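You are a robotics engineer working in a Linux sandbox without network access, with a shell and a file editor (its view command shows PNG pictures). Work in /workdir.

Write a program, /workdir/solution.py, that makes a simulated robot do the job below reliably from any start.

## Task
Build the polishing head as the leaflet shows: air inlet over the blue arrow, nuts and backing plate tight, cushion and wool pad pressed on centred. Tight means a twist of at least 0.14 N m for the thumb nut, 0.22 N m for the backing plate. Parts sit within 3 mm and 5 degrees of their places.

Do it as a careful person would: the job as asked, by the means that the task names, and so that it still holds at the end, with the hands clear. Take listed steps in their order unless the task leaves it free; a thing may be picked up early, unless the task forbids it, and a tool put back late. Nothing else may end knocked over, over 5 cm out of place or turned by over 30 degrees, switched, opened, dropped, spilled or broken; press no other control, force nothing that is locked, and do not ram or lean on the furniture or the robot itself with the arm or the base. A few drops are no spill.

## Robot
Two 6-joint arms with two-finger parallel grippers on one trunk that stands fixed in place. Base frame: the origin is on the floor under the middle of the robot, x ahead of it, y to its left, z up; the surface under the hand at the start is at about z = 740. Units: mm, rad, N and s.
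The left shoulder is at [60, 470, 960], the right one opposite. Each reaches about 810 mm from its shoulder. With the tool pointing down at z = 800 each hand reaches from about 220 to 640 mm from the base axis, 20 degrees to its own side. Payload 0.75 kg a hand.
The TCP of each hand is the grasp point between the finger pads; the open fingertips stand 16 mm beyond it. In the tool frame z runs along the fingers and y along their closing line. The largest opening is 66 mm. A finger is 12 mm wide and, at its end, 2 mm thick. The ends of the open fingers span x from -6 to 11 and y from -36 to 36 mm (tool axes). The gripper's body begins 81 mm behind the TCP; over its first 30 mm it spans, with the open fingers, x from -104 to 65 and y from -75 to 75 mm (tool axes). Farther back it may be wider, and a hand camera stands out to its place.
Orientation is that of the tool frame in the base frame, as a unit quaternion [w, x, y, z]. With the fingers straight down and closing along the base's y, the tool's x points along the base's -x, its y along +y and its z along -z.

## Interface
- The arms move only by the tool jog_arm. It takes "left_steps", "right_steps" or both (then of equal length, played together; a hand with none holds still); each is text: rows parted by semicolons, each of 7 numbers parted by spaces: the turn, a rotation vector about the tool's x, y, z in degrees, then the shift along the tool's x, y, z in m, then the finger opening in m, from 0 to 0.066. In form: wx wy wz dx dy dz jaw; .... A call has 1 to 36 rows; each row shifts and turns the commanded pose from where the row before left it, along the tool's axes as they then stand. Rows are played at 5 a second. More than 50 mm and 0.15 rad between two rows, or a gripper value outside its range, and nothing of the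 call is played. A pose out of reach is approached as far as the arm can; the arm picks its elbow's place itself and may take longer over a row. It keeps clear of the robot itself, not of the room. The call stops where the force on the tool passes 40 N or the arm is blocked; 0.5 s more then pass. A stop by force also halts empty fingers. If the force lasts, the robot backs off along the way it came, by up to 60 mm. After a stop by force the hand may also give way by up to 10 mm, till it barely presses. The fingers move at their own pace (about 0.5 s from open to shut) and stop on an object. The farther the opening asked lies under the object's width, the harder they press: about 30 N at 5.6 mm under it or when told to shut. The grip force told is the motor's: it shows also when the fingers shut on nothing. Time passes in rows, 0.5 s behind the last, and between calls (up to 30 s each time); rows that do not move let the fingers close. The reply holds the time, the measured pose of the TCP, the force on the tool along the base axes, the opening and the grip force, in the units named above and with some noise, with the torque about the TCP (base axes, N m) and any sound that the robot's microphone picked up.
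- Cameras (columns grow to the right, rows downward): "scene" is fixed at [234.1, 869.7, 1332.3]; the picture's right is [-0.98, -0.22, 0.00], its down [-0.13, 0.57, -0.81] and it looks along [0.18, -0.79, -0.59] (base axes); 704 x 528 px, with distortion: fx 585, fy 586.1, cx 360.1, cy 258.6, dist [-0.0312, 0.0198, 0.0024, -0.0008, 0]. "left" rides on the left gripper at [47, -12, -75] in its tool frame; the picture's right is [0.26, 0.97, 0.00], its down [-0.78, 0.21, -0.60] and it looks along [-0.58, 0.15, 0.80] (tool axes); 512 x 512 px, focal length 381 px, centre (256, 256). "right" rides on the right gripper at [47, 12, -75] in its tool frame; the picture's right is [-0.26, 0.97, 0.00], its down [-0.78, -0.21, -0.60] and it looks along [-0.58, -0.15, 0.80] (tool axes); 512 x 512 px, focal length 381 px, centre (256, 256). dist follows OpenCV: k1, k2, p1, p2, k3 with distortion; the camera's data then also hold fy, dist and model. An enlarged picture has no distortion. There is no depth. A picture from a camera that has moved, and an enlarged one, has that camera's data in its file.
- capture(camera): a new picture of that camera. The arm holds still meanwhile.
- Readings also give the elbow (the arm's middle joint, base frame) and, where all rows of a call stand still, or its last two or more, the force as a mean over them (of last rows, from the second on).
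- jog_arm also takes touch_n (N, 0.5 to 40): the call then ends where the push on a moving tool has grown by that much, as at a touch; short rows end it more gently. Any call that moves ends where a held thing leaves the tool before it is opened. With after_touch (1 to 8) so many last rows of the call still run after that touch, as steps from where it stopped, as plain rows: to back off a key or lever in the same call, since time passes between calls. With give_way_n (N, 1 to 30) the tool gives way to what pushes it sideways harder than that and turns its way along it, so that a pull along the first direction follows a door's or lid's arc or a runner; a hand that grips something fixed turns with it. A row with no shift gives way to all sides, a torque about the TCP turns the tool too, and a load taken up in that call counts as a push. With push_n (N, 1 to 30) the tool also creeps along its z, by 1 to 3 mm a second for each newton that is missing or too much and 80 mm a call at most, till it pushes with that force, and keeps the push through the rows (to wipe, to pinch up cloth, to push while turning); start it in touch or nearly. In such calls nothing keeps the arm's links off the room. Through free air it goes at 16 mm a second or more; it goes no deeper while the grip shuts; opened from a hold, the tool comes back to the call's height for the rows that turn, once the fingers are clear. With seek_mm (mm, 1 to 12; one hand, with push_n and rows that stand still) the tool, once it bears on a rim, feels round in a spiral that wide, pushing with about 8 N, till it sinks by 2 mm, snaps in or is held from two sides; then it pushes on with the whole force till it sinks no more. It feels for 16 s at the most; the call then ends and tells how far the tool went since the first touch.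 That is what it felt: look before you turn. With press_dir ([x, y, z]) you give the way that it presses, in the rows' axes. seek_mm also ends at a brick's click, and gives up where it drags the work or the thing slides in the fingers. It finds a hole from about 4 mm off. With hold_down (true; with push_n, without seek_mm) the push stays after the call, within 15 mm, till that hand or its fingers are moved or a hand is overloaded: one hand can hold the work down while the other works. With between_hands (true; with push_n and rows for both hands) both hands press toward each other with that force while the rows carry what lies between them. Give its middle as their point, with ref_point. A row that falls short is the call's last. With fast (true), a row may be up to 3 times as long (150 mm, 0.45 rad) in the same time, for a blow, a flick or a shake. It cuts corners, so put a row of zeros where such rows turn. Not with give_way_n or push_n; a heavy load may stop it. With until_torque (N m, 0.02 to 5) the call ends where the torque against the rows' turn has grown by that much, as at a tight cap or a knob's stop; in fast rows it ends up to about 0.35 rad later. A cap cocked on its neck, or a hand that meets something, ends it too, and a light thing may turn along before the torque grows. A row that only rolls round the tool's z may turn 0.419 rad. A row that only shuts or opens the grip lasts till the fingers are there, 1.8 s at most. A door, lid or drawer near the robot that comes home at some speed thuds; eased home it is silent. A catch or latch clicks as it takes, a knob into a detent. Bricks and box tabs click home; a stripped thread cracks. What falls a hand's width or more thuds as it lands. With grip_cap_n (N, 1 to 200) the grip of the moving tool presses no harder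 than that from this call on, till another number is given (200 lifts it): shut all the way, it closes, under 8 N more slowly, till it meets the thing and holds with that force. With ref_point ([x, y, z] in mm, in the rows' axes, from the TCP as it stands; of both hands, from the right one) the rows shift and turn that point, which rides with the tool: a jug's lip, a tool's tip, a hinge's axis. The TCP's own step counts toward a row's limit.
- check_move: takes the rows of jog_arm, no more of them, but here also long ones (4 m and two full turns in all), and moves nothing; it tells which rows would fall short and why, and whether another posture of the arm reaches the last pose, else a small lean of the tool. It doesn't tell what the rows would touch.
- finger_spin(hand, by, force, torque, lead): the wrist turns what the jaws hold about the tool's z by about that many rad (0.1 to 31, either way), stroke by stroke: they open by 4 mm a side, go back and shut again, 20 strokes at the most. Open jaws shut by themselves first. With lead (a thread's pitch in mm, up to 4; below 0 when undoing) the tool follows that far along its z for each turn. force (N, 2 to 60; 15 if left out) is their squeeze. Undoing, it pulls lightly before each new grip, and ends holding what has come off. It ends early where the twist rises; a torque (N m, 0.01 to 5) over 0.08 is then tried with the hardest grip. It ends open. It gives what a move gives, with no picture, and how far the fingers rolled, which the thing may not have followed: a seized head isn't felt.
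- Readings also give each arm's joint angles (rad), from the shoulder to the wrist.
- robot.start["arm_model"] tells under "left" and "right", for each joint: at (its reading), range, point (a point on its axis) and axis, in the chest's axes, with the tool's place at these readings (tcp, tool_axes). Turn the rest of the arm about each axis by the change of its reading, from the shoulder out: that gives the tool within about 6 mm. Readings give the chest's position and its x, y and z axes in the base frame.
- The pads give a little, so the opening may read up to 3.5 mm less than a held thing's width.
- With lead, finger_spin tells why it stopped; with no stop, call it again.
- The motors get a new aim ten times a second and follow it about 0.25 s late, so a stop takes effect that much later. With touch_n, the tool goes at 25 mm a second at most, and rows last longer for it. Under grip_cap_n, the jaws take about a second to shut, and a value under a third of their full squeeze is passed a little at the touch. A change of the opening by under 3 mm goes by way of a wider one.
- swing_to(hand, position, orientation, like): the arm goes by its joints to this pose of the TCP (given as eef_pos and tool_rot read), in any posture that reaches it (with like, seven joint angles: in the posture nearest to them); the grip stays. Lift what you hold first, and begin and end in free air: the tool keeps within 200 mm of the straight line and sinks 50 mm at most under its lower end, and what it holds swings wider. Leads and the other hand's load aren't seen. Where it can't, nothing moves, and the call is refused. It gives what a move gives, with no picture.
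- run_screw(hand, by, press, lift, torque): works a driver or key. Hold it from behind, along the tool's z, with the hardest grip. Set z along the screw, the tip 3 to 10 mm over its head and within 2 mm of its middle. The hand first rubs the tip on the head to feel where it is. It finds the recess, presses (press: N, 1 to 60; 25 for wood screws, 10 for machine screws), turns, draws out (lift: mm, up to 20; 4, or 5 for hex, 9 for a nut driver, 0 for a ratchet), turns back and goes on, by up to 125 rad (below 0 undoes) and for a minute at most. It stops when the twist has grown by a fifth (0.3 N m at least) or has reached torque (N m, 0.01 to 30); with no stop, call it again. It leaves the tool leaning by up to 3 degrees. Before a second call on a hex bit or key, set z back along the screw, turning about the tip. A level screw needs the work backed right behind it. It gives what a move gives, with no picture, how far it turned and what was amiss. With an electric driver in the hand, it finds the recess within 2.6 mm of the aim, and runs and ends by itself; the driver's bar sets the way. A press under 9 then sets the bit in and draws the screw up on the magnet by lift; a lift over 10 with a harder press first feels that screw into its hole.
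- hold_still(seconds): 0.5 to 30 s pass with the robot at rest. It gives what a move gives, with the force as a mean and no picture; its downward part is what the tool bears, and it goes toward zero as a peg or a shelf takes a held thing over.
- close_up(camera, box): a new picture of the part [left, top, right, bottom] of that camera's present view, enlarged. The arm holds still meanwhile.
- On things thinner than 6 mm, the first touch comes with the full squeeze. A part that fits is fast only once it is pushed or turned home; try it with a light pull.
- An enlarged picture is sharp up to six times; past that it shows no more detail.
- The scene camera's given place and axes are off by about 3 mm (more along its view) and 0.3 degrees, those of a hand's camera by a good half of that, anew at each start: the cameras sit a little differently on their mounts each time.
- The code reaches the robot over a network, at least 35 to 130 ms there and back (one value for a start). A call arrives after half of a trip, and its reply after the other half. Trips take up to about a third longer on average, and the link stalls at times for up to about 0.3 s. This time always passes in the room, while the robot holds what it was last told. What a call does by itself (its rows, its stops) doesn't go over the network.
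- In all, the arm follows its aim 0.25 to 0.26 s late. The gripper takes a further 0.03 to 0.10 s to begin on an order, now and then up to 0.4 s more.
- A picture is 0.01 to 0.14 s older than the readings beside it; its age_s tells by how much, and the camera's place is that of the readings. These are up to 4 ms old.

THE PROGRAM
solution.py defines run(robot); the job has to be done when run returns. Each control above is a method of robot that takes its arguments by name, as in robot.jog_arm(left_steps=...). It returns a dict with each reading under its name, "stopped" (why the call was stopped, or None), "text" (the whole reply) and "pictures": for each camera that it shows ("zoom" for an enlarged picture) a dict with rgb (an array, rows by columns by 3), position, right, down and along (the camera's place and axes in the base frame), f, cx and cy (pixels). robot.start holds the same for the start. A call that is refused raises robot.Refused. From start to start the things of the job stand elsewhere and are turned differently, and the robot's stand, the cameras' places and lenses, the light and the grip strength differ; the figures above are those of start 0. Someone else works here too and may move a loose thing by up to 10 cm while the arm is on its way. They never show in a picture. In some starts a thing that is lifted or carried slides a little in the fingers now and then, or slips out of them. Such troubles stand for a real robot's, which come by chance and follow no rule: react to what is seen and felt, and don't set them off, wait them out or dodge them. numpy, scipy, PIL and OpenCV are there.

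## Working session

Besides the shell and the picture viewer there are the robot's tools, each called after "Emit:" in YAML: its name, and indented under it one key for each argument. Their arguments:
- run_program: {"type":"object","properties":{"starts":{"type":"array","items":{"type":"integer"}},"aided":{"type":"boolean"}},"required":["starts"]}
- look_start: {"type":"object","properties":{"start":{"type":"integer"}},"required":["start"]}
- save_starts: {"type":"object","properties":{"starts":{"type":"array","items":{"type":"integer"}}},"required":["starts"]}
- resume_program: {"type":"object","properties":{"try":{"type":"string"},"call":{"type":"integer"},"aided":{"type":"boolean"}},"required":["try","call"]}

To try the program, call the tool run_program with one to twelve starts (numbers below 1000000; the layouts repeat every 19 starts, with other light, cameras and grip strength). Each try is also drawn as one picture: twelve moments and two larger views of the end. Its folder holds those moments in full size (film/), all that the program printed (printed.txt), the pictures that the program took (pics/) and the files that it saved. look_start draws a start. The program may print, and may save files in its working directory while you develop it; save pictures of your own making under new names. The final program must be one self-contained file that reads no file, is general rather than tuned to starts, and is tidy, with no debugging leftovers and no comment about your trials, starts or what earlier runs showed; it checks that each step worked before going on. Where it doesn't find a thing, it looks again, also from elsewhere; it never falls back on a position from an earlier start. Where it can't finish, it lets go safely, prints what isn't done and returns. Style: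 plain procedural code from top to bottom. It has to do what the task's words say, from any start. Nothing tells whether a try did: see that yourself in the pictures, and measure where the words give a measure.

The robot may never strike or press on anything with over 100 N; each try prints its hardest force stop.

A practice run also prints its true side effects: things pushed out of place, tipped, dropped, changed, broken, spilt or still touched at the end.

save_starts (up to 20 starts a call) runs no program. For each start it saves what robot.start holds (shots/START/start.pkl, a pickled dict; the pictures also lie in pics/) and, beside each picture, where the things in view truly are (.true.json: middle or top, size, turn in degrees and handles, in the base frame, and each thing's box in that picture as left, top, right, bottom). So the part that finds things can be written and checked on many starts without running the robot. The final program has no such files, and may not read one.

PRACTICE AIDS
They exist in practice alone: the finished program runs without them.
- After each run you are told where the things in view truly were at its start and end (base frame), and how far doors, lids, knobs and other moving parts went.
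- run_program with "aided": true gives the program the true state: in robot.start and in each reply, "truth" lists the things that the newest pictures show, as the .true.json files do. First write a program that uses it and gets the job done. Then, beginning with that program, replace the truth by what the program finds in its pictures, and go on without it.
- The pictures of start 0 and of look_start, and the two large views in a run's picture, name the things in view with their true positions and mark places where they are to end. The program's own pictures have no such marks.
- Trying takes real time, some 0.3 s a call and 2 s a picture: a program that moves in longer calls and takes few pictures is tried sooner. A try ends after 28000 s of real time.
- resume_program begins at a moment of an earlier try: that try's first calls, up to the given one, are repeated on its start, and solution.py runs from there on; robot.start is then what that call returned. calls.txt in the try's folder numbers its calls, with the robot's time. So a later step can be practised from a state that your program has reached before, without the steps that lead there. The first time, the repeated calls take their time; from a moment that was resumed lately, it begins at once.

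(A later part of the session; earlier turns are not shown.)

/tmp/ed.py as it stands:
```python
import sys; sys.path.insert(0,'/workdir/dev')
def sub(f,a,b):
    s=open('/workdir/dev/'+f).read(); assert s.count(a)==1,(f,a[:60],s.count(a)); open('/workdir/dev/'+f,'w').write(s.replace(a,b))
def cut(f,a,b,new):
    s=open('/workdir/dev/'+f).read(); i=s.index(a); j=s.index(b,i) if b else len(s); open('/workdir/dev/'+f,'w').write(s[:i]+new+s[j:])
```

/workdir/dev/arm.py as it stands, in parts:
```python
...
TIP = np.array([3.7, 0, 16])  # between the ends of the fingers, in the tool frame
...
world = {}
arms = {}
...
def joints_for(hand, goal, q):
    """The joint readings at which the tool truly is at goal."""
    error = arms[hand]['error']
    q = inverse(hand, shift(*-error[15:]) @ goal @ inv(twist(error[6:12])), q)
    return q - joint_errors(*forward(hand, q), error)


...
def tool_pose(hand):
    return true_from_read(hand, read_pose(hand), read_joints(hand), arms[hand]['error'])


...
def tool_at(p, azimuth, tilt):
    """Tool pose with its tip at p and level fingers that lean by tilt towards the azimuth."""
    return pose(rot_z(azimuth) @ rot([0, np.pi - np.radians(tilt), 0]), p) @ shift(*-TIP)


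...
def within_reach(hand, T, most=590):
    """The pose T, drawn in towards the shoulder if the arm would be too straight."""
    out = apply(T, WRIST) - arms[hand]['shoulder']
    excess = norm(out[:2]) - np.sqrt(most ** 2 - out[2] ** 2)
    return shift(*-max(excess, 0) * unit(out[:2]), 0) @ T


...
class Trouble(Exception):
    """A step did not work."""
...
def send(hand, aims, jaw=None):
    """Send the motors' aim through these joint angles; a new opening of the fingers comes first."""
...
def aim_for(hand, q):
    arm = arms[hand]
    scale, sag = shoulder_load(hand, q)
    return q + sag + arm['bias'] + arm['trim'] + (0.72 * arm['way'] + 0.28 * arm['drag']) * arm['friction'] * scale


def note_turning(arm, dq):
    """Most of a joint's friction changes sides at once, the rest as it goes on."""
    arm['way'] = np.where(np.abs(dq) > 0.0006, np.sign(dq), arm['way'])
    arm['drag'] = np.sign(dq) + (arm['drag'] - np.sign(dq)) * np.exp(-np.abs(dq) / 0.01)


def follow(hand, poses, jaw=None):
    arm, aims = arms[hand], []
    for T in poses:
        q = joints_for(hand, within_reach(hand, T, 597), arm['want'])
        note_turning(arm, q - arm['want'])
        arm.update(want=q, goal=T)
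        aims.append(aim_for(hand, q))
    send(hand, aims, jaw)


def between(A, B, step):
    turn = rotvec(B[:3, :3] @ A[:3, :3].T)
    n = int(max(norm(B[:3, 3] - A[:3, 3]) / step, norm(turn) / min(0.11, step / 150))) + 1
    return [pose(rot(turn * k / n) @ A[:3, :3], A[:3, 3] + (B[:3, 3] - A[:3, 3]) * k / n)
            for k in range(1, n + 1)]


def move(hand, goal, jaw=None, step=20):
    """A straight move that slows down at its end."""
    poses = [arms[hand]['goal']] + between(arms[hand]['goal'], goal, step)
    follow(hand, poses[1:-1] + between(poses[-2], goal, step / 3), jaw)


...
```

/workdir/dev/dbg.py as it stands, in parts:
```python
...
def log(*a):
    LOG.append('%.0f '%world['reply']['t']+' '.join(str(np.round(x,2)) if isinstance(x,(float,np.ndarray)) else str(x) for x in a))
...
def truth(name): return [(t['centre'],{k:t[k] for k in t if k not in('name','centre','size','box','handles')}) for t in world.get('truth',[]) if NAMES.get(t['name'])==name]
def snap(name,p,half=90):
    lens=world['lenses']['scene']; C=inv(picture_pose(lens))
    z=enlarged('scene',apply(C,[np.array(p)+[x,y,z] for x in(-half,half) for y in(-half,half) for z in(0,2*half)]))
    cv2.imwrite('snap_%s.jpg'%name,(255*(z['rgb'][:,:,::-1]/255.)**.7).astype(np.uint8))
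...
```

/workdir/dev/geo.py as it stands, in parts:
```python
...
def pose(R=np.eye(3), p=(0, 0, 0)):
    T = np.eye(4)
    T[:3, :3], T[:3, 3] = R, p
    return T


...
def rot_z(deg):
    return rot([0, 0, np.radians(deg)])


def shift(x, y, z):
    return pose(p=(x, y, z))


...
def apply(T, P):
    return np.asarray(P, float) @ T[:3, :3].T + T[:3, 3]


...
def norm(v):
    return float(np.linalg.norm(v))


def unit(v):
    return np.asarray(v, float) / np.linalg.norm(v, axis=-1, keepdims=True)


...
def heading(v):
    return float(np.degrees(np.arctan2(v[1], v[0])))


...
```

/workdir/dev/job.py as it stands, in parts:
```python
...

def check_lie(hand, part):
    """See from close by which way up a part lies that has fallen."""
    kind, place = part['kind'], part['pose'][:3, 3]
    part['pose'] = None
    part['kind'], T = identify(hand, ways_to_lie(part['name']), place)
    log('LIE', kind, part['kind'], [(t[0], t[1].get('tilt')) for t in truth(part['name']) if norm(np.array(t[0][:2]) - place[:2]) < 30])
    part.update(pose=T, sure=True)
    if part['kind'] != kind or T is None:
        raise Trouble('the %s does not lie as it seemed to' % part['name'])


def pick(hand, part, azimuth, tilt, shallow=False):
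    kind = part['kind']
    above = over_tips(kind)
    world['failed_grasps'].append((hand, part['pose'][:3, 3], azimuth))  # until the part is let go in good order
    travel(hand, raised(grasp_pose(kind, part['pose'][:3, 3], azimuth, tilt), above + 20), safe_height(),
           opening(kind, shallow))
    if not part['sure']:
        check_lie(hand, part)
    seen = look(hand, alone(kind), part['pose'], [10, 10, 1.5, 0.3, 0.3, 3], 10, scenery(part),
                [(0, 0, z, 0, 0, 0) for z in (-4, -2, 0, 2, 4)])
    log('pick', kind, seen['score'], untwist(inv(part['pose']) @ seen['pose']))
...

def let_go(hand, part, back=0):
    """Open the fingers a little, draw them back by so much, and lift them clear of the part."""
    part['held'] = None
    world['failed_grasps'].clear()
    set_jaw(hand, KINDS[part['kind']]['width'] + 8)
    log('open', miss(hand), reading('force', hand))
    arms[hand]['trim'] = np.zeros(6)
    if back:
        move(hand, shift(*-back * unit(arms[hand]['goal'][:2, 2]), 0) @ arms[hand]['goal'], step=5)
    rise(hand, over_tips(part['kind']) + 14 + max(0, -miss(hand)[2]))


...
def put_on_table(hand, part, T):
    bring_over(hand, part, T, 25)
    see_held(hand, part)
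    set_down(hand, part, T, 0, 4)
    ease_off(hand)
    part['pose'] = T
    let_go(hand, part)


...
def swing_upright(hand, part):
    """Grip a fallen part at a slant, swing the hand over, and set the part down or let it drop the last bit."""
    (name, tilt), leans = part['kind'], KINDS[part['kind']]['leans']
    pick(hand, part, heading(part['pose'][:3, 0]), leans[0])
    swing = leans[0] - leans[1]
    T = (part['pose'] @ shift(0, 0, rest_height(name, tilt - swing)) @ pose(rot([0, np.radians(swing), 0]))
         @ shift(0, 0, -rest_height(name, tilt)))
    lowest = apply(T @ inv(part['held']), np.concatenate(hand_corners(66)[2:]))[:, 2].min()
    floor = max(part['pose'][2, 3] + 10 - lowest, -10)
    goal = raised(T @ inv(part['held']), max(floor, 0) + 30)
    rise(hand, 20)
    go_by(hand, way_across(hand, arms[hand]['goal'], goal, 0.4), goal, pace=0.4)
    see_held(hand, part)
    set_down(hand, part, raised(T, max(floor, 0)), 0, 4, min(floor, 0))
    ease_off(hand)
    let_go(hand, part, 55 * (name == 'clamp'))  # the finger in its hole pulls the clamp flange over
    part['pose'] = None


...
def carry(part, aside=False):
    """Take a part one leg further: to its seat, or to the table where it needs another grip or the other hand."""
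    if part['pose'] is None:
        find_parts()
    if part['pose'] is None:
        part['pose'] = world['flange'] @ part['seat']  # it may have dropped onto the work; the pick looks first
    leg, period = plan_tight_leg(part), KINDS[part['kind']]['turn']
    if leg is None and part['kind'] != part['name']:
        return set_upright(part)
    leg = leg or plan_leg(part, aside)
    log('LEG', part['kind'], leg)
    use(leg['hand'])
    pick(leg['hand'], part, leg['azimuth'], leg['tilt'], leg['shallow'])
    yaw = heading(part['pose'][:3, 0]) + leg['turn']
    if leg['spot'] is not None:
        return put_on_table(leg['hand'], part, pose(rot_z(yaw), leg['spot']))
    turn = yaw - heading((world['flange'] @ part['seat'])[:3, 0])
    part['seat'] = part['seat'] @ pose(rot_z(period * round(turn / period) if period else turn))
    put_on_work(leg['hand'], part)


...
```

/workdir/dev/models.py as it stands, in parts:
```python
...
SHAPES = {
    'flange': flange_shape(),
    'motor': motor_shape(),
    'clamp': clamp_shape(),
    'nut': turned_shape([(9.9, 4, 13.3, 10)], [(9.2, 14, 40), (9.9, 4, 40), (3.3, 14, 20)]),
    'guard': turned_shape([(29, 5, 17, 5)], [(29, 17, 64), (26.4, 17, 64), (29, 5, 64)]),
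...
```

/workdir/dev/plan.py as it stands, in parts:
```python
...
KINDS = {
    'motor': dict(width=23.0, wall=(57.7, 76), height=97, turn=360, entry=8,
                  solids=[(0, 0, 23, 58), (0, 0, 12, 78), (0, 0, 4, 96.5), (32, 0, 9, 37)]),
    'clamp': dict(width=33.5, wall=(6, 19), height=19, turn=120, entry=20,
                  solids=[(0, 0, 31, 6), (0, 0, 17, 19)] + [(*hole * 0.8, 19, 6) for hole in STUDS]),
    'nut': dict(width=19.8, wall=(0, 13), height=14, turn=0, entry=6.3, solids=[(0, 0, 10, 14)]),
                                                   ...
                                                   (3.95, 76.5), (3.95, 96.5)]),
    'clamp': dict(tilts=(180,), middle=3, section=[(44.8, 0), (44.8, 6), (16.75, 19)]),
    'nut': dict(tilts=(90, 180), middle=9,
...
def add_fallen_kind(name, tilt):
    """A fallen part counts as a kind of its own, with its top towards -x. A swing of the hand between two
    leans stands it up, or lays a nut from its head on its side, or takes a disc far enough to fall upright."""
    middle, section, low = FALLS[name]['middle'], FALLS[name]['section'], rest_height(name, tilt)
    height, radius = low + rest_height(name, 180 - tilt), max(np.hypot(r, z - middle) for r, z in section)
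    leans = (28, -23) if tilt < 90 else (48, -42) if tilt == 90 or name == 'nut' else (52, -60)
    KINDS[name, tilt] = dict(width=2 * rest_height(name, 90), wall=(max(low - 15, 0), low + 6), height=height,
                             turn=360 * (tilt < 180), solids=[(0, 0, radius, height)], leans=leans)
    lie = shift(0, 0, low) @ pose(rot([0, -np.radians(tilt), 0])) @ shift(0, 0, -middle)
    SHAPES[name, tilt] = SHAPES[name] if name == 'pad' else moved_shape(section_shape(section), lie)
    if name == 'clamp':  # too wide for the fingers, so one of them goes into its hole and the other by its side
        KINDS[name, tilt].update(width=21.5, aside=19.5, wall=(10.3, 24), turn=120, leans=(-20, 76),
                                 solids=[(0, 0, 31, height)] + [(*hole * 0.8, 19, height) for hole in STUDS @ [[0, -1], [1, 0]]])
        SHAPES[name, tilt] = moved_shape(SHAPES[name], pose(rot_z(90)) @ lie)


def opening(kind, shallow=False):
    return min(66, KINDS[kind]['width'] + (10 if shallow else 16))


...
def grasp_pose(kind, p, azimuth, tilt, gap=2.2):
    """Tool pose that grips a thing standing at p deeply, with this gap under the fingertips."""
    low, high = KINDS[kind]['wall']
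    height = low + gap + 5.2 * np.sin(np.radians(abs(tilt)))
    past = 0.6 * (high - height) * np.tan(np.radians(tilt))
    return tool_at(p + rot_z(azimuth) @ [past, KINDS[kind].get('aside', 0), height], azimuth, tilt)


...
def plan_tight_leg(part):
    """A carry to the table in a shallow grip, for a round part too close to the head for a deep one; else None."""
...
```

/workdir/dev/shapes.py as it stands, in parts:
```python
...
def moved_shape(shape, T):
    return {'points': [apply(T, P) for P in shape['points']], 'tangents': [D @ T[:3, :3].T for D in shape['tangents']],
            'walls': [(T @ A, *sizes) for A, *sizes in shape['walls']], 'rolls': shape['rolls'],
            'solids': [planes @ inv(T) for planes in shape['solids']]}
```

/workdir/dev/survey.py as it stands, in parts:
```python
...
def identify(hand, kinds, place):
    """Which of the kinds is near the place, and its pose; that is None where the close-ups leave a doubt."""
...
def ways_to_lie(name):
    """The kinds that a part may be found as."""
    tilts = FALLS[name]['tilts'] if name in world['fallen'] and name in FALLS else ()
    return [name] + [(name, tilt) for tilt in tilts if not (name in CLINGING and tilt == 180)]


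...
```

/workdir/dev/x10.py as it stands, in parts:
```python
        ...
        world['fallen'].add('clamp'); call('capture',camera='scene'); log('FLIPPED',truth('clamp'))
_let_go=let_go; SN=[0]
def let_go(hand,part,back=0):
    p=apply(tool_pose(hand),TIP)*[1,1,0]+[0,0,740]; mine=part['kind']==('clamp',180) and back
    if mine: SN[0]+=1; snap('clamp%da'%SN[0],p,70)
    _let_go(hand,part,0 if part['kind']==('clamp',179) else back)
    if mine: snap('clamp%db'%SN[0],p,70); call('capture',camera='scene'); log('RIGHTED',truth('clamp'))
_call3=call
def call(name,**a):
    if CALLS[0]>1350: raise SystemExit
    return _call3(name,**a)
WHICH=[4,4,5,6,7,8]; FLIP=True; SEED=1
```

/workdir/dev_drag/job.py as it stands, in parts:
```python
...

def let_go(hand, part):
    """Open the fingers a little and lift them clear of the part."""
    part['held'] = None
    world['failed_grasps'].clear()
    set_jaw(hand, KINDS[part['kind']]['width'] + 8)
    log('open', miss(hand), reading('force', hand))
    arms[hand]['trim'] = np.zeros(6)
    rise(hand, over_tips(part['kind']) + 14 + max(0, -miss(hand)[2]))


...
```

```bash
cd /workdir/dev; python3 - <<'E'
exec(open('/tmp/ed.py').read())
sub('plan.py',"section=[(44.8, 0), (44.8, 6), (16.75, 19)]","section=[(30.2, 0), (30.2, 6), (16.75, 19)]")
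cut('plan.py',"    if name == 'clamp':  # too wide","\n\ndef opening",'''    if name == 'clamp':  # too wide for the fingers, which take it by a corner
        KINDS[name, tilt].update(width=26.5, ahead=-43, wall=(5, 19.5), turn=120,
                                 solids=[(-x, y, r, height) for x, y, r, _ in KINDS[name]['solids']])
        SHAPES[name, tilt] = moved_shape(SHAPES[name], lie)
''')
sub('plan.py',"""    past = 0.6 * (high - height) * np.tan(np.radians(tilt))
    return tool_at(p + rot_z(azimuth) @ [past, KINDS[kind].get('aside', 0), height], azimuth, tilt)""","""    past = KINDS[kind].get('ahead', 0) + 0.6 * (high - height) * np.tan(np.radians(tilt))
    return tool_at(p + rot_z(azimuth) @ [past, 0, height], azimuth, tilt)""")
sub('job.py','''def let_go(hand, part, back=0):
    """Open the fingers a little, draw them back by so much, and lift them clear of the part."""''','''def let_go(hand, part):
    """Open the fingers a little and lift them clear of the part."""''')
sub('job.py',"""    if back:
        move(hand, shift(*-back * unit(arms[hand]['goal'][:2, 2]), 0) @ arms[hand]['goal'], step=5)
""","")
sub('job.py',"    let_go(hand, part, 55 * (name == 'clamp'))  # the finger in its hole pulls the clamp flange over\n","    let_go(hand, part)\n")
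cut('arm.py',"def follow(hand, poses, jaw=None):","\n\ndef between",'''def follow(hand, poses, jaw=None):
    arm, wants, aims = arms[hand], [arms[hand]['want']], []
    for T in poses:
        wants.append(joints_for(hand, within_reach(hand, T, 597), wants[-1]))
    beyond = np.abs(wants - np.clip(wants, *arm['limits'])).max(axis=1)
    if beyond.max() > 0.03: log('BEYOND', hand, beyond.max(), beyond[[0, -1]], np.abs(wants - np.clip(wants, *arm['limits'])).max(axis=0), np.abs(np.diff(wants, axis=0)).max())
    if beyond.max() > beyond[0] + 0.4:
        raise Trouble('the %s arm has no way there' % hand)
    for T, q in zip(poses, wants[1:]):
        note_turning(arm, q - arm['want'])
        arm.update(want=q, goal=T)
        aims.append(aim_for(hand, q))
    send(hand, aims, jaw)
''')
s=open('x10.py').read()
i=s.index('_let_go=let_go'); j=s.index('_call3=call')
s=s[:i]+'''_let_go=let_go; SN=[0]
def let_go(hand,part):
    p=apply(tool_pose(hand),TIP)*[1,1,0]+[0,0,740]; mine=part['kind']==('clamp',180) and p is not None and apply(tool_pose(hand),TIP)[2]>780
    if mine: SN[0]+=1; snap('clamp%da'%SN[0],p,70); call('capture',camera='scene'); log('HELD',truth('clamp'))
    _let_go(hand,part)
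    if mine: snap('clamp%db'%SN[0],p,70); call('capture',camera='scene'); log('RIGHTED',truth('clamp'))
'''+s[j:]
s=s.replace('1350','600').replace('WHICH=[4,4,5,6,7,8]; FLIP=True; SEED=1','WHICH=[]; FLIP=True; SEED=1; STOP_AT=18')
open('x11.py','w').write(s)
E
cat final.py; cat off.py; python3 - <<'E'
import numpy as np
# width of the wedge at the fingers' foremost point
for tilt,fore in ((0,9.5),(20,7.2),(52,9.5)):
    x=-43+fore   # apex of the sharp triangle is at -60.3
    print(tilt, 2*(x+60.3)*np.tan(np.radians(30)))
E
```

```text
import re,py_compile
HEAD='''"""Builds the polishing head in the leaflet's order: motor, clamp flange, thumb nuts, splash guard,
backing plate, cushion and wool pad.

The hand cameras find every part by fitting its edges. Views of the mounting flange tell how each arm's
readings are off. Each part is seen before it is gripped, in the fingers and on its seat; the screwed
ones are turned till the wrist feels them tight. After a failed step the hand backs off, looks again and
tries anew.
"""
'''
s=''.join(open('/workdir/dev/%s.py'%f).read() for f in 'geo shapes fit models arm plan see survey job screw main'.split())
s=s.replace('from scipy.spatial.transform import Rotation','from scipy.optimize import least_squares\nfrom scipy.spatial import ConvexHull\nfrom scipy.spatial.transform import Rotation')
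s=s.replace('import numpy as np\nimport cv2\n','import cv2\nimport numpy as np\n')
s='\n'.join(l for l in s.split('\n') if not l.strip().startswith(('log(','note_fit(','checkpoint(','steps = resumed(','final_snap()')))
s=re.sub(r'\n+(# -{20,})',r'\n\n\n\1',s)
s=re.sub(r'(# -{20,} [^\n]*\n(?:#[^\n]*\n)*)\n+(def |class )',r'\1\n\2',s)
open('/workdir/solution.py','w').write(HEAD+s.rstrip('\n')+'\n')
py_compile.compile('/workdir/solution.py',doraise=True)
import sys,json,pickle,glob,time
for f in('geo','head0','shapes','fit','models','arm','plan'): exec(open('/workdir/dev/%s.py'%f).read())
_v=open('/workdir/dev/vis.py').read(); exec(_v[_v.index('def overlay'):])
NAMES={'air motor':'motor','clamp flange':'clamp','thumb nut':'nut','splash guard':'guard','backing plate':'plate','foam cushion':'cushion','small wool pad':'pad'}
def truth_pose(t):
    p=np.array([*t['centre'][:2],740.]); a=0
    if t['name']=='air motor': a=t['yaw']-90; p-=rot_z(a)@[8.5,0,0]
    if t['name']=='clamp flange': a=t['yaw']+90; p-=rot_z(a)@[10,0,0]
    return pose(rot_z(a),p)
def truth_of(s):
    names={}
    for f in glob.glob(f'/workdir/shots/{s}/pics/*.true.json'):
        j=json.load(open(f))
        for t in j if isinstance(j,list) else j.get('things',[]): names[(t['name'],tuple(t['centre'])[:2])]=t
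    return list(names.values())
class Fake:
    def __init__(s,n): s.start=pickle.load(open(f'/workdir/shots/{n}/start.pkl','rb'))
0 30.945974428563936
20 28.29016319029166
52 30.945974428563936
```

```bash
cd /workdir/dev; python3 - <<'E'
exec(open('/tmp/ed.py').read())
sub('plan.py',"width=26.5, ahead=-43","width=30.0, ahead=-43")
sub('arm.py',"    if beyond.max() > 0.03: log('BEYOND', hand, beyond.max(), beyond[[0, -1]], np.abs(wants - np.clip(wants, *arm['limits'])).max(axis=0), np.abs(np.diff(wants, axis=0)).max())",
 "    log('BEYOND', hand, beyond.max(), beyond[[0, -1]], np.abs(wants - np.clip(wants, *arm['limits'])).max(axis=0), np.abs(np.diff(wants, axis=0)).max()) if beyond.max() > 0.03 else None")
cut('job.py',"def check_lie(hand, part):","\n\ndef pick(",'''def turned_towards(yaw, kind, T):
    """The pose T, turned as near to this heading as the thing's symmetry allows."""
    turn, period = yaw - heading(T[:3, 0]), KINDS[kind]['turn']
    return pose(rot_z(period * round(turn / period) if period else turn))


def check_lie(hand, part):
    """See from close by which way up a part lies that has fallen."""
    kind, place, yaw = part['kind'], part['pose'][:3, 3], heading(part['pose'][:3, 0])
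    part['pose'] = None
    part['kind'], T = identify(hand, ways_to_lie(part['name']), place)
    log('LIE', kind, part['kind'], [(t[0], t[1].get('tilt')) for t in truth(part['name']) if norm(np.array(t[0][:2]) - place[:2]) < 30])
    part.update(pose=T, sure=True)
    if part['kind'] != kind or T is None:
        raise Trouble('the %s does not lie as it seemed to' % part['name'])
    part['pose'] = T @ turned_towards(yaw, kind, T)
''')
sub('job.py','''    """The pose T, turned as near to this heading as the thing's symmetry allows."""''','''    """The turn about its own axis that takes a thing at T as near to this heading as its symmetry allows."""''')
sub('job.py',"def turned_towards(yaw, kind, T):","def symmetry_turn(kind, T, yaw):")
sub('job.py',"T @ turned_towards(yaw, kind, T)","T @ symmetry_turn(kind, T, yaw)")
sub('job.py',"""    turn = yaw - heading((world['flange'] @ part['seat'])[:3, 0])
    part['seat'] = part['seat'] @ pose(rot_z(period * round(turn / period) if period else turn))
""","""    part['seat'] = part['seat'] @ symmetry_turn(part['kind'], world['flange'] @ part['seat'], yaw)
""")
sub('job.py',"    leg, period = plan_tight_leg(part), KINDS[part['kind']]['turn']\n","    leg = plan_tight_leg(part)\n")
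E
grep -n "LIE" -A3 ../runs/0[45]*/log.txt 2>/dev/null | grep -v 058_ | grep "180" | cut -c1-200 | head -20; ./mk.sh "$(cat x2.py)" "$(cat x11.py)"
```

```text
../runs/051_start83/log.txt:425:787 LIE ('nut', 180) nut [([364.0, 210.0, 747.0], 180)]
../runs/051_start83/log.txt-427-792 LEG nut {'hand': 'left', 'tilt': np.int64(8), 'azimuth': np.int64(340), 'turn': np.int64(350), 'spot': None, 'cost': np.float64(3.2480729711802754)}
../runs/052_start60/log.txt:114:250 LIE ('nut', 180) nut [([318.0, 228.0, 747.0], 0)]
../runs/052_start60/log.txt-167-344 RIGHT ('plate', 180) {'hand': 'left', 'tilt': np.int64(16), 'azimuth': np.float64(339.79759562164236), 'spot': array([380.  , -60.  , 741.54]), 'yaw': np.float64(31
../runs/052_start60/log.txt:259:478 LIE ('plate', 180) ('plate', 180) [([435.0, -136.0, 755.0], 180)]
../runs/052_start60/log.txt-261-479 pick ('plate', 180) 0.61 [-0.24 -0.48  0.16  0.29 -0.38 -0.  ]
../runs/052_start61/log.txt:121:270 LIE ('nut', 180) nut [([431.0, -15.0, 747.0], 0)]
../runs/052_start61/log.txt:307:582 LIE ('plate', 180) ('plate', 180) [([301.0, 76.0, 755.0], 180)]
../runs/052_start61/log.txt-309-583 pick ('plate', 180) 0.58 [-0.3   0.22 -1.53  0.26 -0.35 -0.  ]
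../runs/052_start61/log.txt:404:726 LIE ('plate', 180) ('plate', 180) [([232.0, -177.0, 755.0], 180)]
../runs/052_start61/log.txt-406-728 pick ('plate', 180) 0.65 [ 0.16 -0.11 -1.03  0.15  0.33 -0.  ]
../runs/052_start62/log.txt:119:257 LIE ('nut', 180) nut [([522.0, -140.0, 747.0], 0)]
../runs/052_start62/log.txt:158:345 LIE ('guard', 180) guard [([457.0, 356.0, 748.0], 0)]
../runs/052_start62/log.txt:216:429 LIE ('plate', 180) ('plate', 180) [([367.0, -286.0, 755.0], 180)]
../runs/052_start62/log.txt-218-431 pick ('plate', 180) 0.55 [ 0.   -0.31  2.22  0.06 -0.23 -0.  ]
../runs/052_start63/log.txt:123:297 LIE ('nut', 180) nut [([379.0, -137.0, 747.0], 0)]
../runs/052_start63/log.txt:166:377 LIE ('guard', 180) guard [([338.0, 227.0, 748.0], 0)]
../runs/052_start63/log.txt:211:452 LIE ('plate', 180) plate [([540.0, -252.0, 755.0], 0)]
../runs/052_start64/log.txt:308:558 LIE ('guard', 180) guard [([292.0, 212.0, 748.0], 0)]
../runs/052_start65/log.txt:121:293 LIE ('nut', 180) nut [([484.0, -111.0, 747.0], 0)]
```

Emit:
run_program:
  starts: [3,4,6,14]
  aided: true

```text
start 3: the program ran to its end; ended at 542 s after 386 calls; force stops 0; side effects: none; picture: runs/059_start3/film.png
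truly, at the start (base frame, mm): air motor middle [626.0, 87.0, 788.0], turned 156.0 degrees; clamp flange middle [377.0, 371.0, 749.0], turned 93.0 degrees; splash guard middle [741.0, 380.0, 748.0], turned 34.0 degrees; thumb nut middle [456.0, -220.0, 747.0], turned 58.0 degrees; thumb nut middle [391.0, 292.0, 747.0], turned -108.0 degrees; thumb nut middle [298.0, -46.0, 747.0], turned -2.0 degrees; backing plate middle [608.0, 282.0, 755.0], turned 94.0 degrees; foam cushion middle [522.0, -67.0, 746.0], turned -112.0 degrees; small wool pad middle [538.0, -182.0, 749.0], turned 85.0 degrees; mounting flange middle [490.0, 120.0, 786.0], turned -90.0 degrees
truly, at the end (base frame, mm): air motor middle [482.0, 120.0, 799.0], turned -91.0 degrees; clamp flange middle [384.0, 434.0, 749.0], turned -27.0 degrees; splash guard middle [741.0, 380.0, 748.0], turned 34.0 degrees; thumb nut middle [456.0, -220.0, 747.0], turned 58.0 degrees; thumb nut middle [391.0, 292.0, 747.0], turned -108.0 degrees; thumb nut middle [298.0, -46.0, 747.0], turned -2.0 degrees; backing plate middle [608.0, 282.0, 755.0], turned 94.0 degrees; foam cushion middle [522.0, -67.0, 746.0], turned -112.0 degrees; small wool pad middle [538.0, -182.0, 749.0], turned 85.0 degrees
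Setback: the fingers missed the clamp
Setback: the clamp is not where it was
Setback: the fingers missed the clamp
Setback: the clamp is not where it was
Setback: the fingers missed the clamp
Gave up, as the fingers missed the clamp. Not done: put on the clamp, put on the nut, run a nut down, tighten a nut, put on the guard, put on the plate, run the plate down, tighten the plate, press on the cushion, press on the pad.

start 4: the program ran to its end; ended at 498 s after 383 calls; force stops 0; side effects: none; picture: runs/059_start4/film.png
truly, at the start (base frame, mm): air motor middle [346.0, 194.0, 788.0], turned 13.0 degrees; clamp flange middle [421.0, 434.0, 749.0], turned -58.0 degrees; splash guard middle [611.0, 218.0, 748.0], turned -133.0 degrees; thumb nut middle [381.0, 115.0, 747.0], turned -173.0 degrees; thumb nut middle [567.0, 81.0, 747.0], turned -134.0 degrees; thumb nut middle [431.0, -15.0, 747.0], turned -107.0 degrees; backing plate middle [545.0, 339.0, 755.0], turned -9.0 degrees; foam cushion middle [573.0, 3.0, 746.0], turned 57.0 degrees; small wool pad middle [472.0, -115.0, 749.0], turned 2.0 degrees; mounting flange middle [490.0, 170.0, 786.0], turned -90.0 degrees
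truly, at the end (base frame, mm): 
Setback: the fingers missed the clamp
Setback: the clamp is not where it was
Setback: the fingers missed the clamp
Setback: the clamp is not where it was
Setback: the fingers missed the clamp
Gave up, as the fingers missed the clamp. Not done: put on the clamp, put on the nut, run a nut down, tighten a nut, put on the guard, put on the plate, run the plate down, tighten the plate, press on the cushion, press on the pad.

start 6: the program ran to its end; ended at 508 s after 371 calls; force stops 0; side effects: none; picture: runs/059_start6/film.png
truly, at the start (base frame, mm): air motor middle [602.0, 255.0, 788.0], turned -121.0 degrees; clamp flange middle [454.0, 395.0, 749.0], turned -85.0 degrees; splash guard middle [338.0, 227.0, 748.0], turned 103.0 degrees; thumb nut middle [455.0, -68.0, 747.0], turned 22.0 degrees; thumb nut middle [344.0, 52.0, 747.0], turned -140.0 degrees; thumb nut middle [379.0, -137.0, 747.0], turned 65.0 degrees; backing plate middle [540.0, -252.0, 755.0], turned 19.0 degrees; foam cushion middle [613.0, 9.0, 746.0], turned -7.0 degrees; small wool pad middle [518.0, -167.0, 749.0], turned -76.0 degrees; mounting flange middle [490.0, 120.0, 786.0], turned -90.0 degrees
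truly, at the end (base frame, mm): air motor middle [482.0, 120.0, 799.0], turned -90.0 degrees; clamp flange middle [391.0, 253.0, 749.0], turned -125.0 degrees; splash guard middle [338.0, 227.0, 748.0], turned 103.0 degrees; thumb nut middle [455.0, -68.0, 747.0], turned 22.0 degrees; thumb nut middle [344.0, 52.0, 747.0], turned -140.0 degrees; thumb nut middle [379.0, -137.0, 747.0], turned 65.0 degrees; backing plate middle [540.0, -252.0, 755.0], turned 19.0 degrees; foam cushion middle [613.0, 9.0, 746.0], turned -7.0 degrees; small wool pad middle [518.0, -167.0, 749.0], turned -76.0 degrees
Setback: the fingers missed the clamp
Setback: the clamp is not where it was
Setback: the fingers missed the clamp
Setback: the clamp is not where it was
Setback: the fingers missed the clamp
Gave up, as the fingers missed the clamp. Not done: put on the clamp, put on the nut, run a nut down, tighten a nut, put on the guard, put on the plate, run the plate down, tighten the plate, press on the cushion, press on the pad.

start 14: the program ran to its end; ended at 548 s after 400 calls; force stops 0; side effects: none; picture: runs/059_start14/film.png
truly, at the start (base frame, mm): air motor middle [355.0, 127.0, 788.0], turned 169.0 degrees; clamp flange middle [427.0, 315.0, 749.0], turned -34.0 degrees; splash guard middle [593.0, 197.0, 748.0], turned 115.0 degrees; thumb nut middle [380.0, -31.0, 747.0], turned -80.0 degrees; thumb nut middle [570.0, -93.0, 747.0], turned 14.0 degrees; thumb nut middle [573.0, -39.0, 747.0], turned 148.0 degrees; backing plate middle [551.0, -184.0, 755.0], turned 60.0 degrees; foam cushion middle [448.0, -328.0, 746.0], turned 177.0 degrees; small wool pad middle [612.0, -284.0, 749.0], turned 167.0 degrees; mounting flange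 middle [490.0, 70.0, 786.0], turned -90.0 degrees
truly, at the end (base frame, mm): air motor middle [482.0, 69.0, 799.0], turned -90.0 degrees; clamp flange middle [482.0, 430.0, 749.0], turned 28.0 degrees; splash guard middle [593.0, 197.0, 748.0], turned 115.0 degrees; thumb nut middle [380.0, -31.0, 747.0], turned -80.0 degrees; thumb nut middle [570.0, -93.0, 747.0], turned 14.0 degrees; thumb nut middle [573.0, -39.0, 747.0], turned 148.0 degrees; backing plate middle [551.0, -184.0, 755.0], turned 60.0 degrees; foam cushion middle [448.0, -328.0, 746.0], turned 177.0 degrees; small wool pad middle [612.0, -284.0, 749.0], turned 167.0 degrees
Setback: the fingers missed the clamp
Setback: the clamp is not where it was
Setback: the fingers missed the clamp
Setback: the clamp is not where it was
Setback: the fingers missed the clamp
Gave up, as the fingers missed the clamp. Not done: put on the clamp, put on the nut, run a nut down, tighten a nut, put on the guard, put on the plate, run the plate down, tighten the plate, press on the cushion, press on the pad.
```

```bash
cd /workdir/runs; for s in 3 4 6 14; do echo "== $s"; awk '/FLIPPED/{f=1} f' 059_start$s/log.txt | grep -E "RIGHT|width|grasp|BEYOND|pick|LIE" | cut -c1-150 | sed -e "s/np.float64//g; s/np.int64//g; s/array//g" | head -24 | tail -18; done; grep -h BEYOND 059_*/log.txt | head
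```

```text
== 3
378 LIE ('clamp', 180) ('clamp', 180) [([357.0, 343.0, 749.0], 180)]
380 pick ('clamp', 180) 0.75 [-0.16  0.08  0.81 -0.04 -0.18  0.01]
385 grasp [-0.4   0.85  0.35  0.25  0.11 -0.16]
387 width 0.0 21.2 [-0.5   0.61  1.35  0.13  0.1  -0.28]
392 RIGHT ('clamp', 180) {'hand': 'left', 'tilt': (16), 'azimuth': (70.07059352426357), 'spot': ([320.  , 120.  , 741.17]), 'ya
406 pick ('clamp', 180) 0.03 [14.62  7.46  0.5   0.   -0.01 -0.37]
444 RIGHT ('clamp', 180) {'hand': 'left', 'tilt': (0), 'azimuth': (57.93274890651117), 'spot': ([320.  , 120.  , 741.17]), 'yaw
453 LIE ('clamp', 180) ('clamp', 180) [([325.0, 381.0, 749.0], 180)]
454 pick ('clamp', 180) 0.77 [ 0.36  0.18  1.06 -0.26  0.05  0.07]
461 grasp [ 0.12 -0.09  0.8  -0.1  -0.2  -0.01]
462 width 0.0 22.8 [ 1.3  -1.01  1.81 -0.1  -0.19  0.34]
468 RIGHT ('clamp', 180) {'hand': 'left', 'tilt': (0), 'azimuth': (57.980870267149456), 'spot': ([320.  , 120.  , 741.17]), 'ya
473 pick ('clamp', 180) 0.13 [14.49  0.18  1.43 -0.   -0.06 -1.13]
510 RIGHT ('clamp', 180) {'hand': 'left', 'spot': None, 'yaw': (62.119075914616346), 'cost': (8.340198769306523)}
519 LIE ('clamp', 180) ('clamp', 180) [([335.0, 401.0, 749.0], 180)]
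521 pick ('clamp', 180) 0.79 [-0.15  0.12  0.51 -0.28  0.22  0.05]
529 grasp [-0.28  0.37  0.8  -0.1   0.21 -0.25]
530 width 0.0 19.2 [-1.01  1.44  1.54  0.14  0.12  0.  ]
== 4
346 LIE ('clamp', 180) ('clamp', 180) [([425.0, 460.0, 749.0], 180)]
347 pick ('clamp', 180) 0.81 [ 0.09 -0.23  1.28  0.31  0.09 -0.03]
352 grasp [-0.25 -0.46  0.97 -0.1  -0.12 -0.04]
354 width 0.1 25.7 [-1.18 -1.89  1.18 -0.22 -0.03 -0.01]
359 RIGHT ('clamp', 180) {'hand': 'left', 'spot': None, 'yaw': (-76.44777354104696), 'cost': (9.44314941973445)}
363 pick ('clamp', 180) 0.35 [23.74  2.3   5.55  0.13 -0.16  2.41]
401 RIGHT ('clamp', 180) {'hand': 'left', 'spot': None, 'yaw': (286.47520338718573), 'cost': (7.12466955405556)}
410 LIE ('clamp', 180) ('clamp', 180) [([443.0, 412.0, 749.0], 180)]
411 pick ('clamp', 180) 0.81 [-0.15  0.1   1.34  0.34  0.07  0.03]
417 grasp [-1.08 -0.37  0.39 -0.24  0.12  0.24]
418 width 0.0 25.6 [-0.77 -0.51  1.8  -0.33 -0.    0.21]
424 RIGHT ('clamp', 180) {'hand': 'left', 'tilt': (0), 'azimuth': (46.46456329056234), 'spot': ([320.  , 240.  , 740.85]), 'yaw
433 pick ('clamp', 180) 0.0 [-0.05 -0.    0.    0.   -0.    0.  ]
471 RIGHT ('clamp', 180) {'hand': 'left', 'tilt': (0), 'azimuth': (-0.9380864913501022), 'spot': ([320.  , 240.  , 740.85]), 'y
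478 LIE ('clamp', 180) ('clamp', 180) [([479.0, 368.0, 749.0], 180)]
479 pick ('clamp', 180) 0.81 [-0.12 -0.03  1.3  -0.19 -0.12  0.02]
486 grasp [-0.14  0.1   0.35 -0.15 -0.04  0.05]
487 width 0.1 25.9 [ 0.95 -0.25  2.06 -0.27 -0.49  0.05]
== 6
370 LIE ('clamp', 180) ('clamp', 180) [([470.0, 426.0, 749.0], 180)]
372 pick ('clamp', 180) 0.85 [ 0.26  0.12 -0.58  0.03  0.1  -0.02]
378 grasp [-0.38  0.19  0.54  0.14  0.33  0.43]
379 width 0.2 24.4 [-0.9  -0.19  0.74  0.14  0.19  0.13]
385 RIGHT ('clamp', 180) {'hand': 'left', 'spot': None, 'yaw': (-90.96962527168837), 'cost': (9.501078800336007)}
389 pick ('clamp', 180) 0.07 [16.45 -7.17  1.79 -0.05  0.01 -0.27]
418 RIGHT ('clamp', 180) {'hand': 'left', 'spot': None, 'yaw': (280.9083163666551), 'cost': (6.297526608955129)}
427 LIE ('clamp', 180) ('clamp', 180) [([429.0, 378.0, 749.0], 180)]
429 pick ('clamp', 180) 0.82 [ 0.04  0.12 -0.03  0.23  0.07  0.08]
436 grasp [ 0.47  0.43  0.63 -0.01 -0.18  0.31]
437 width 0.0 25.2 [-1.21 -0.43  0.75 -0.17  0.11 -0.19]
443 RIGHT ('clamp', 180) {'hand': 'left', 'spot': None, 'yaw': (-79.57363389056327), 'cost': (11.13662992839086)}
447 pick ('clamp', 180) 0.1 [29.98 -3.44  1.17  0.02  0.07 -1.17]
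476 RIGHT ('clamp', 180) {'hand': 'left', 'tilt': (8), 'azimuth': (286.8733034145825), 'spot': ([320.  , -60.  , 740.76]), 'yaw
484 LIE ('clamp', 180) ('clamp', 180) [([421.0, 328.0, 749.0], 180)]
486 pick ('clamp', 180) 0.88 [-0.02 -0.11 -0.07 -0.03 -0.06  0.06]
493 grasp [ 0.11 -0.57  0.49  0.06 -0.35 -0.19]
494 width 0.1 22.9 [-0.33  0.4   1.31  0.1   0.08  0.04]
== 14
369 LIE ('clamp', 180) ('clamp', 180) [([417.0, 269.0, 749.0], 180)]
370 pick ('clamp', 180) 0.83 [-0.17 -0.14  0.41 -0.25  0.03  0.03]
377 grasp [-0.31 -0.37  0.15 -0.11 -0.02 -0.03]
378 width 0.0 23.4 [-0.44 -0.16  0.16 -0.02  0.04  0.01]
384 RIGHT ('clamp', 180) {'hand': 'left', 'tilt': (0), 'azimuth': (302.90561827838326), 'spot': ([440.  , 240.  , 741.84]), 'ya
393 pick ('clamp', 180) 0.04 [ 9.21  5.79 -0.3  -0.01  0.    0.4 ]
429 RIGHT ('clamp', 180) {'hand': 'left', 'spot': None, 'yaw': (61.96630030484196), 'cost': (4.466694833599815)}
440 LIE ('clamp', 180) ('clamp', 180) [([437.0, 305.0, 749.0], 180)]
441 pick ('clamp', 180) 0.82 [ 0.03  0.15  0.84 -0.29 -0.08  0.19]
448 grasp [ 1.01 -0.56 -0.41 -0.27 -0.12  0.02]
449 width 0.0 24.0 [ 0.46 -0.22  0.7  -0.06  0.03  0.01]
455 RIGHT ('clamp', 180) {'hand': 'left', 'tilt': (0), 'azimuth': (302.2680844031803), 'spot': ([440.  , 240.  , 741.84]), 'yaw
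463 pick ('clamp', 180) 0.03 [ 6.66 -2.51  0.08  0.    0.   -0.73]
512 RIGHT ('clamp', 180) {'hand': 'left', 'spot': None, 'yaw': (74.84496392920474), 'cost': (4.52474910178565)}
526 LIE ('clamp', 180) ('clamp', 180) [([448.0, 382.0, 749.0], 180)]
528 pick ('clamp', 180) 0.81 [-0.42  0.07  1.09 -0.32 -0.06  0.02]
534 grasp [-1.01  0.49  0.24  0.01  0.06 -0.09]
535 width 0.1 25.2 [-1.7   1.17  0.75  0.11  0.27  0.01]
```

```bash
cd /workdir; mkdir -p dev_clampflip; cp dev/*.py dev_clampflip/; cd dev; python3 - <<'E'
exec(open('/tmp/ed.py').read())
sub('plan.py',"    'clamp': dict(tilts=(180,), middle=3, section=[(30.2, 0), (30.2, 6), (16.75, 19)]),\n","")
cut('plan.py',"    if name == 'clamp':  # too wide","\n\ndef opening","")
sub('plan.py',"past = KINDS[kind].get('ahead', 0) + 0.6","past = 0.6")
cut('arm.py',"    beyond = np.abs(wants","    for T, q in zip(poses","""    log('BEYOND', hand, np.abs(wants - np.clip(wants, *arm['limits'])).max(axis=0), np.abs(wants - np.clip(wants, *arm['limits']))[-1]) if np.abs(wants - np.clip(wants, *arm['limits'])).max() > 0.03 else None
    if np.abs(wants[-1] - np.clip(wants[-1], *arm['limits'])).max() > 0.4:
        raise Trouble('the %s arm has no way there' % hand)
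""")
E
cp ../dev_bak_054/models.py models.py; for f in plan arm job models; do diff ../dev_bak_054/$f.py $f.py; done
```

```text
62,63c62,68
< def opening(kind):
<     return min(66, KINDS[kind]['width'] + 16)
---
> def opening(kind, shallow=False):
>     return min(66, KINDS[kind]['width'] + (10 if shallow else 16))
> 
> 
> def gap_under(kind, shallow):
>     """How far over the foot of a thing's wall the fingertips stay."""
>     return max(2.2, shallow * (np.ptp(KINDS[kind]['wall']) - 5))
134c139
<             + 500.0 * ((reach > 593) | (reach < 200) | (upper_arm < 0.15) | (bend < 0.3)))
---
>             + 500.0 * ((reach > 593) | (reach < 200) | (upper_arm < 0.17) | (bend < 0.3)))
168a174,177
> def pick_cost(kind, p, solids):
>     return grasp_costs(kind, p, solids, opening(kind), 0.3, 10).min()
> 
> 
171c180
<     kind, solids = part['kind'], in_the_way(part)
---
>     kind, p, solids = part['kind'], part['pose'][:3, 3], in_the_way(part)
173,176c182,201
<     now, later = [grasp_costs(kind, part['pose'][:3, 3], around, opening(kind), 0.3, 10).min()
<                   for around in (solids, np.r_[solids, head])]
<     log('shut in?', kind, now, later)
<     return later > now + 2.5
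---
>     return pick_cost(kind, p, np.r_[solids, head]) > pick_cost(kind, p, solids) + 2.5
> 
> 
> def plan_tight_leg(part):
>     """A carry to the table in a shallow grip, for a round part too close to the head for a deep one; else None."""
>     kind, p, solids = part['kind'], part['pose'][:3, 3], in_the_way(part)
>     deep, spots = pick_cost(kind, p, solids), free_spots(part, solids)
>     if deep < 8 or KINDS[kind]['turn'] or not spots:
>         return None
>     azimuths, tilts = np.arange(0, 360, 3), np.arange(0, 57, 2)
>     grip = opening(kind, True), 0.3, 10, gap_under(kind, True), azimuths
>     here = grasp_costs(kind, p, solids, *grip, tilts)
>     hand, tilt, azimuth = np.unravel_index(here.argmin(), here.shape)
>     there = np.array([grasp_costs(kind, spot, solids, *grip, tilts[[tilt]])[hand, 0] for spot in spots])
>     spot, end = np.unravel_index(there.argmin(), there.shape)
>     log('TIGHT?', kind, p, deep, here.min(), there.min())
>     if here.min() + there.min() + 3 > deep:
>         return None
>     return dict(hand=HANDS[hand], tilt=tilts[tilt], azimuth=azimuths[azimuth], turn=azimuths[end] - azimuths[azimuth],
>                 spot=spots[spot], shallow=True)
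200c225
<                 spot=places[to] if to < len(places) else None)
---
>                 spot=places[to] if to < len(places) else None, shallow=False)
206c231
<     azimuths, any_way = heading(part['pose'][:3, 0]) + AZIMUTHS, KINDS[kind]['turn'] == 0
---
>     azimuths, period = heading(part['pose'][:3, 0]) + AZIMUTHS, KINDS[kind]['turn'] or 10
208c233
<     here = here + np.where((AZIMUTHS % 180 == 0) | any_way, 0, np.inf)
---
>     here = here + np.where(AZIMUTHS % min(period, 180), np.inf, 0)
220c245
<             elif place[2] < TABLE + 15 and (turn == 0 or any_way):
---
>             elif place[2] < TABLE + 15 and AZIMUTHS[turn] % period == 0:
9a10
> SPARE_ANGLES = [0.05, 0.01, 0.05, 0.05, 0.05, 0.05]  # kept from the ends of the joints' ranges
99c100
<             'limits': np.array(model['range'])[JOINTS].T + [[0.05], [-0.05]],
---
>             'limits': np.array(model['range'])[JOINTS].T + np.outer([1, -1], SPARE_ANGLES),
202c203
<     arm, aims = arms[hand], []
---
>     arm, wants, aims = arms[hand], [arms[hand]['want']], []
204c205,209
<         q = joints_for(hand, within_reach(hand, T, 597), arm['want'])
---
>         wants.append(joints_for(hand, within_reach(hand, T, 597), wants[-1]))
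>     log('BEYOND', hand, np.abs(wants - np.clip(wants, *arm['limits'])).max(axis=0), np.abs(wants - np.clip(wants, *arm['limits']))[-1]) if np.abs(wants - np.clip(wants, *arm['limits'])).max() > 0.03 else None
>     if np.abs(wants[-1] - np.clip(wants[-1], *arm['limits'])).max() > 0.4:
>         raise Trouble('the %s arm has no way there' % hand)
>     for T, q in zip(poses, wants[1:]):
112a113,118
> def symmetry_turn(kind, T, yaw):
>     """The turn about its own axis that takes a thing at T as near to this heading as its symmetry allows."""
>     turn, period = yaw - heading(T[:3, 0]), KINDS[kind]['turn']
>     return pose(rot_z(period * round(turn / period) if period else turn))
> 
> 
115c121
<     kind, place = part['kind'], part['pose'][:3, 3]
---
>     kind, place, yaw = part['kind'], part['pose'][:3, 3], heading(part['pose'][:3, 0])
121a128
>     part['pose'] = T @ symmetry_turn(kind, T, yaw)
124c131
< def pick(hand, part, azimuth, tilt):
---
> def pick(hand, part, azimuth, tilt, shallow=False):
128c135,136
<     travel(hand, raised(grasp_pose(kind, part['pose'][:3, 3], azimuth, tilt), above + 20), safe_height(), opening(kind))
---
>     travel(hand, raised(grasp_pose(kind, part['pose'][:3, 3], azimuth, tilt), above + 20), safe_height(),
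>            opening(kind, shallow))
138c146
<     grasp = grasp_pose(kind, part['pose'][:3, 3], azimuth, tilt)
---
>     grasp = grasp_pose(kind, part['pose'][:3, 3], azimuth, tilt, gap_under(kind, shallow))
293c301,302
<     if part['kind'] != part['name']:
---
>     leg = plan_tight_leg(part)
>     if leg is None and part['kind'] != part['name']:
295c304
<     leg, period = plan_leg(part, aside), KINDS[part['kind']]['turn']
---
>     leg = leg or plan_leg(part, aside)
298c307
<     pick(leg['hand'], part, leg['azimuth'], leg['tilt'])
---
>     pick(leg['hand'], part, leg['azimuth'], leg['tilt'], leg['shallow'])
302,303c311
<     turn = yaw - heading((world['flange'] @ part['seat'])[:3, 0])
<     part['seat'] = part['seat'] @ pose(rot_z(period * round(turn / period) if period else turn))
---
>     part['seat'] = part['seat'] @ symmetry_turn(part['kind'], world['flange'] @ part['seat'], yaw)
```

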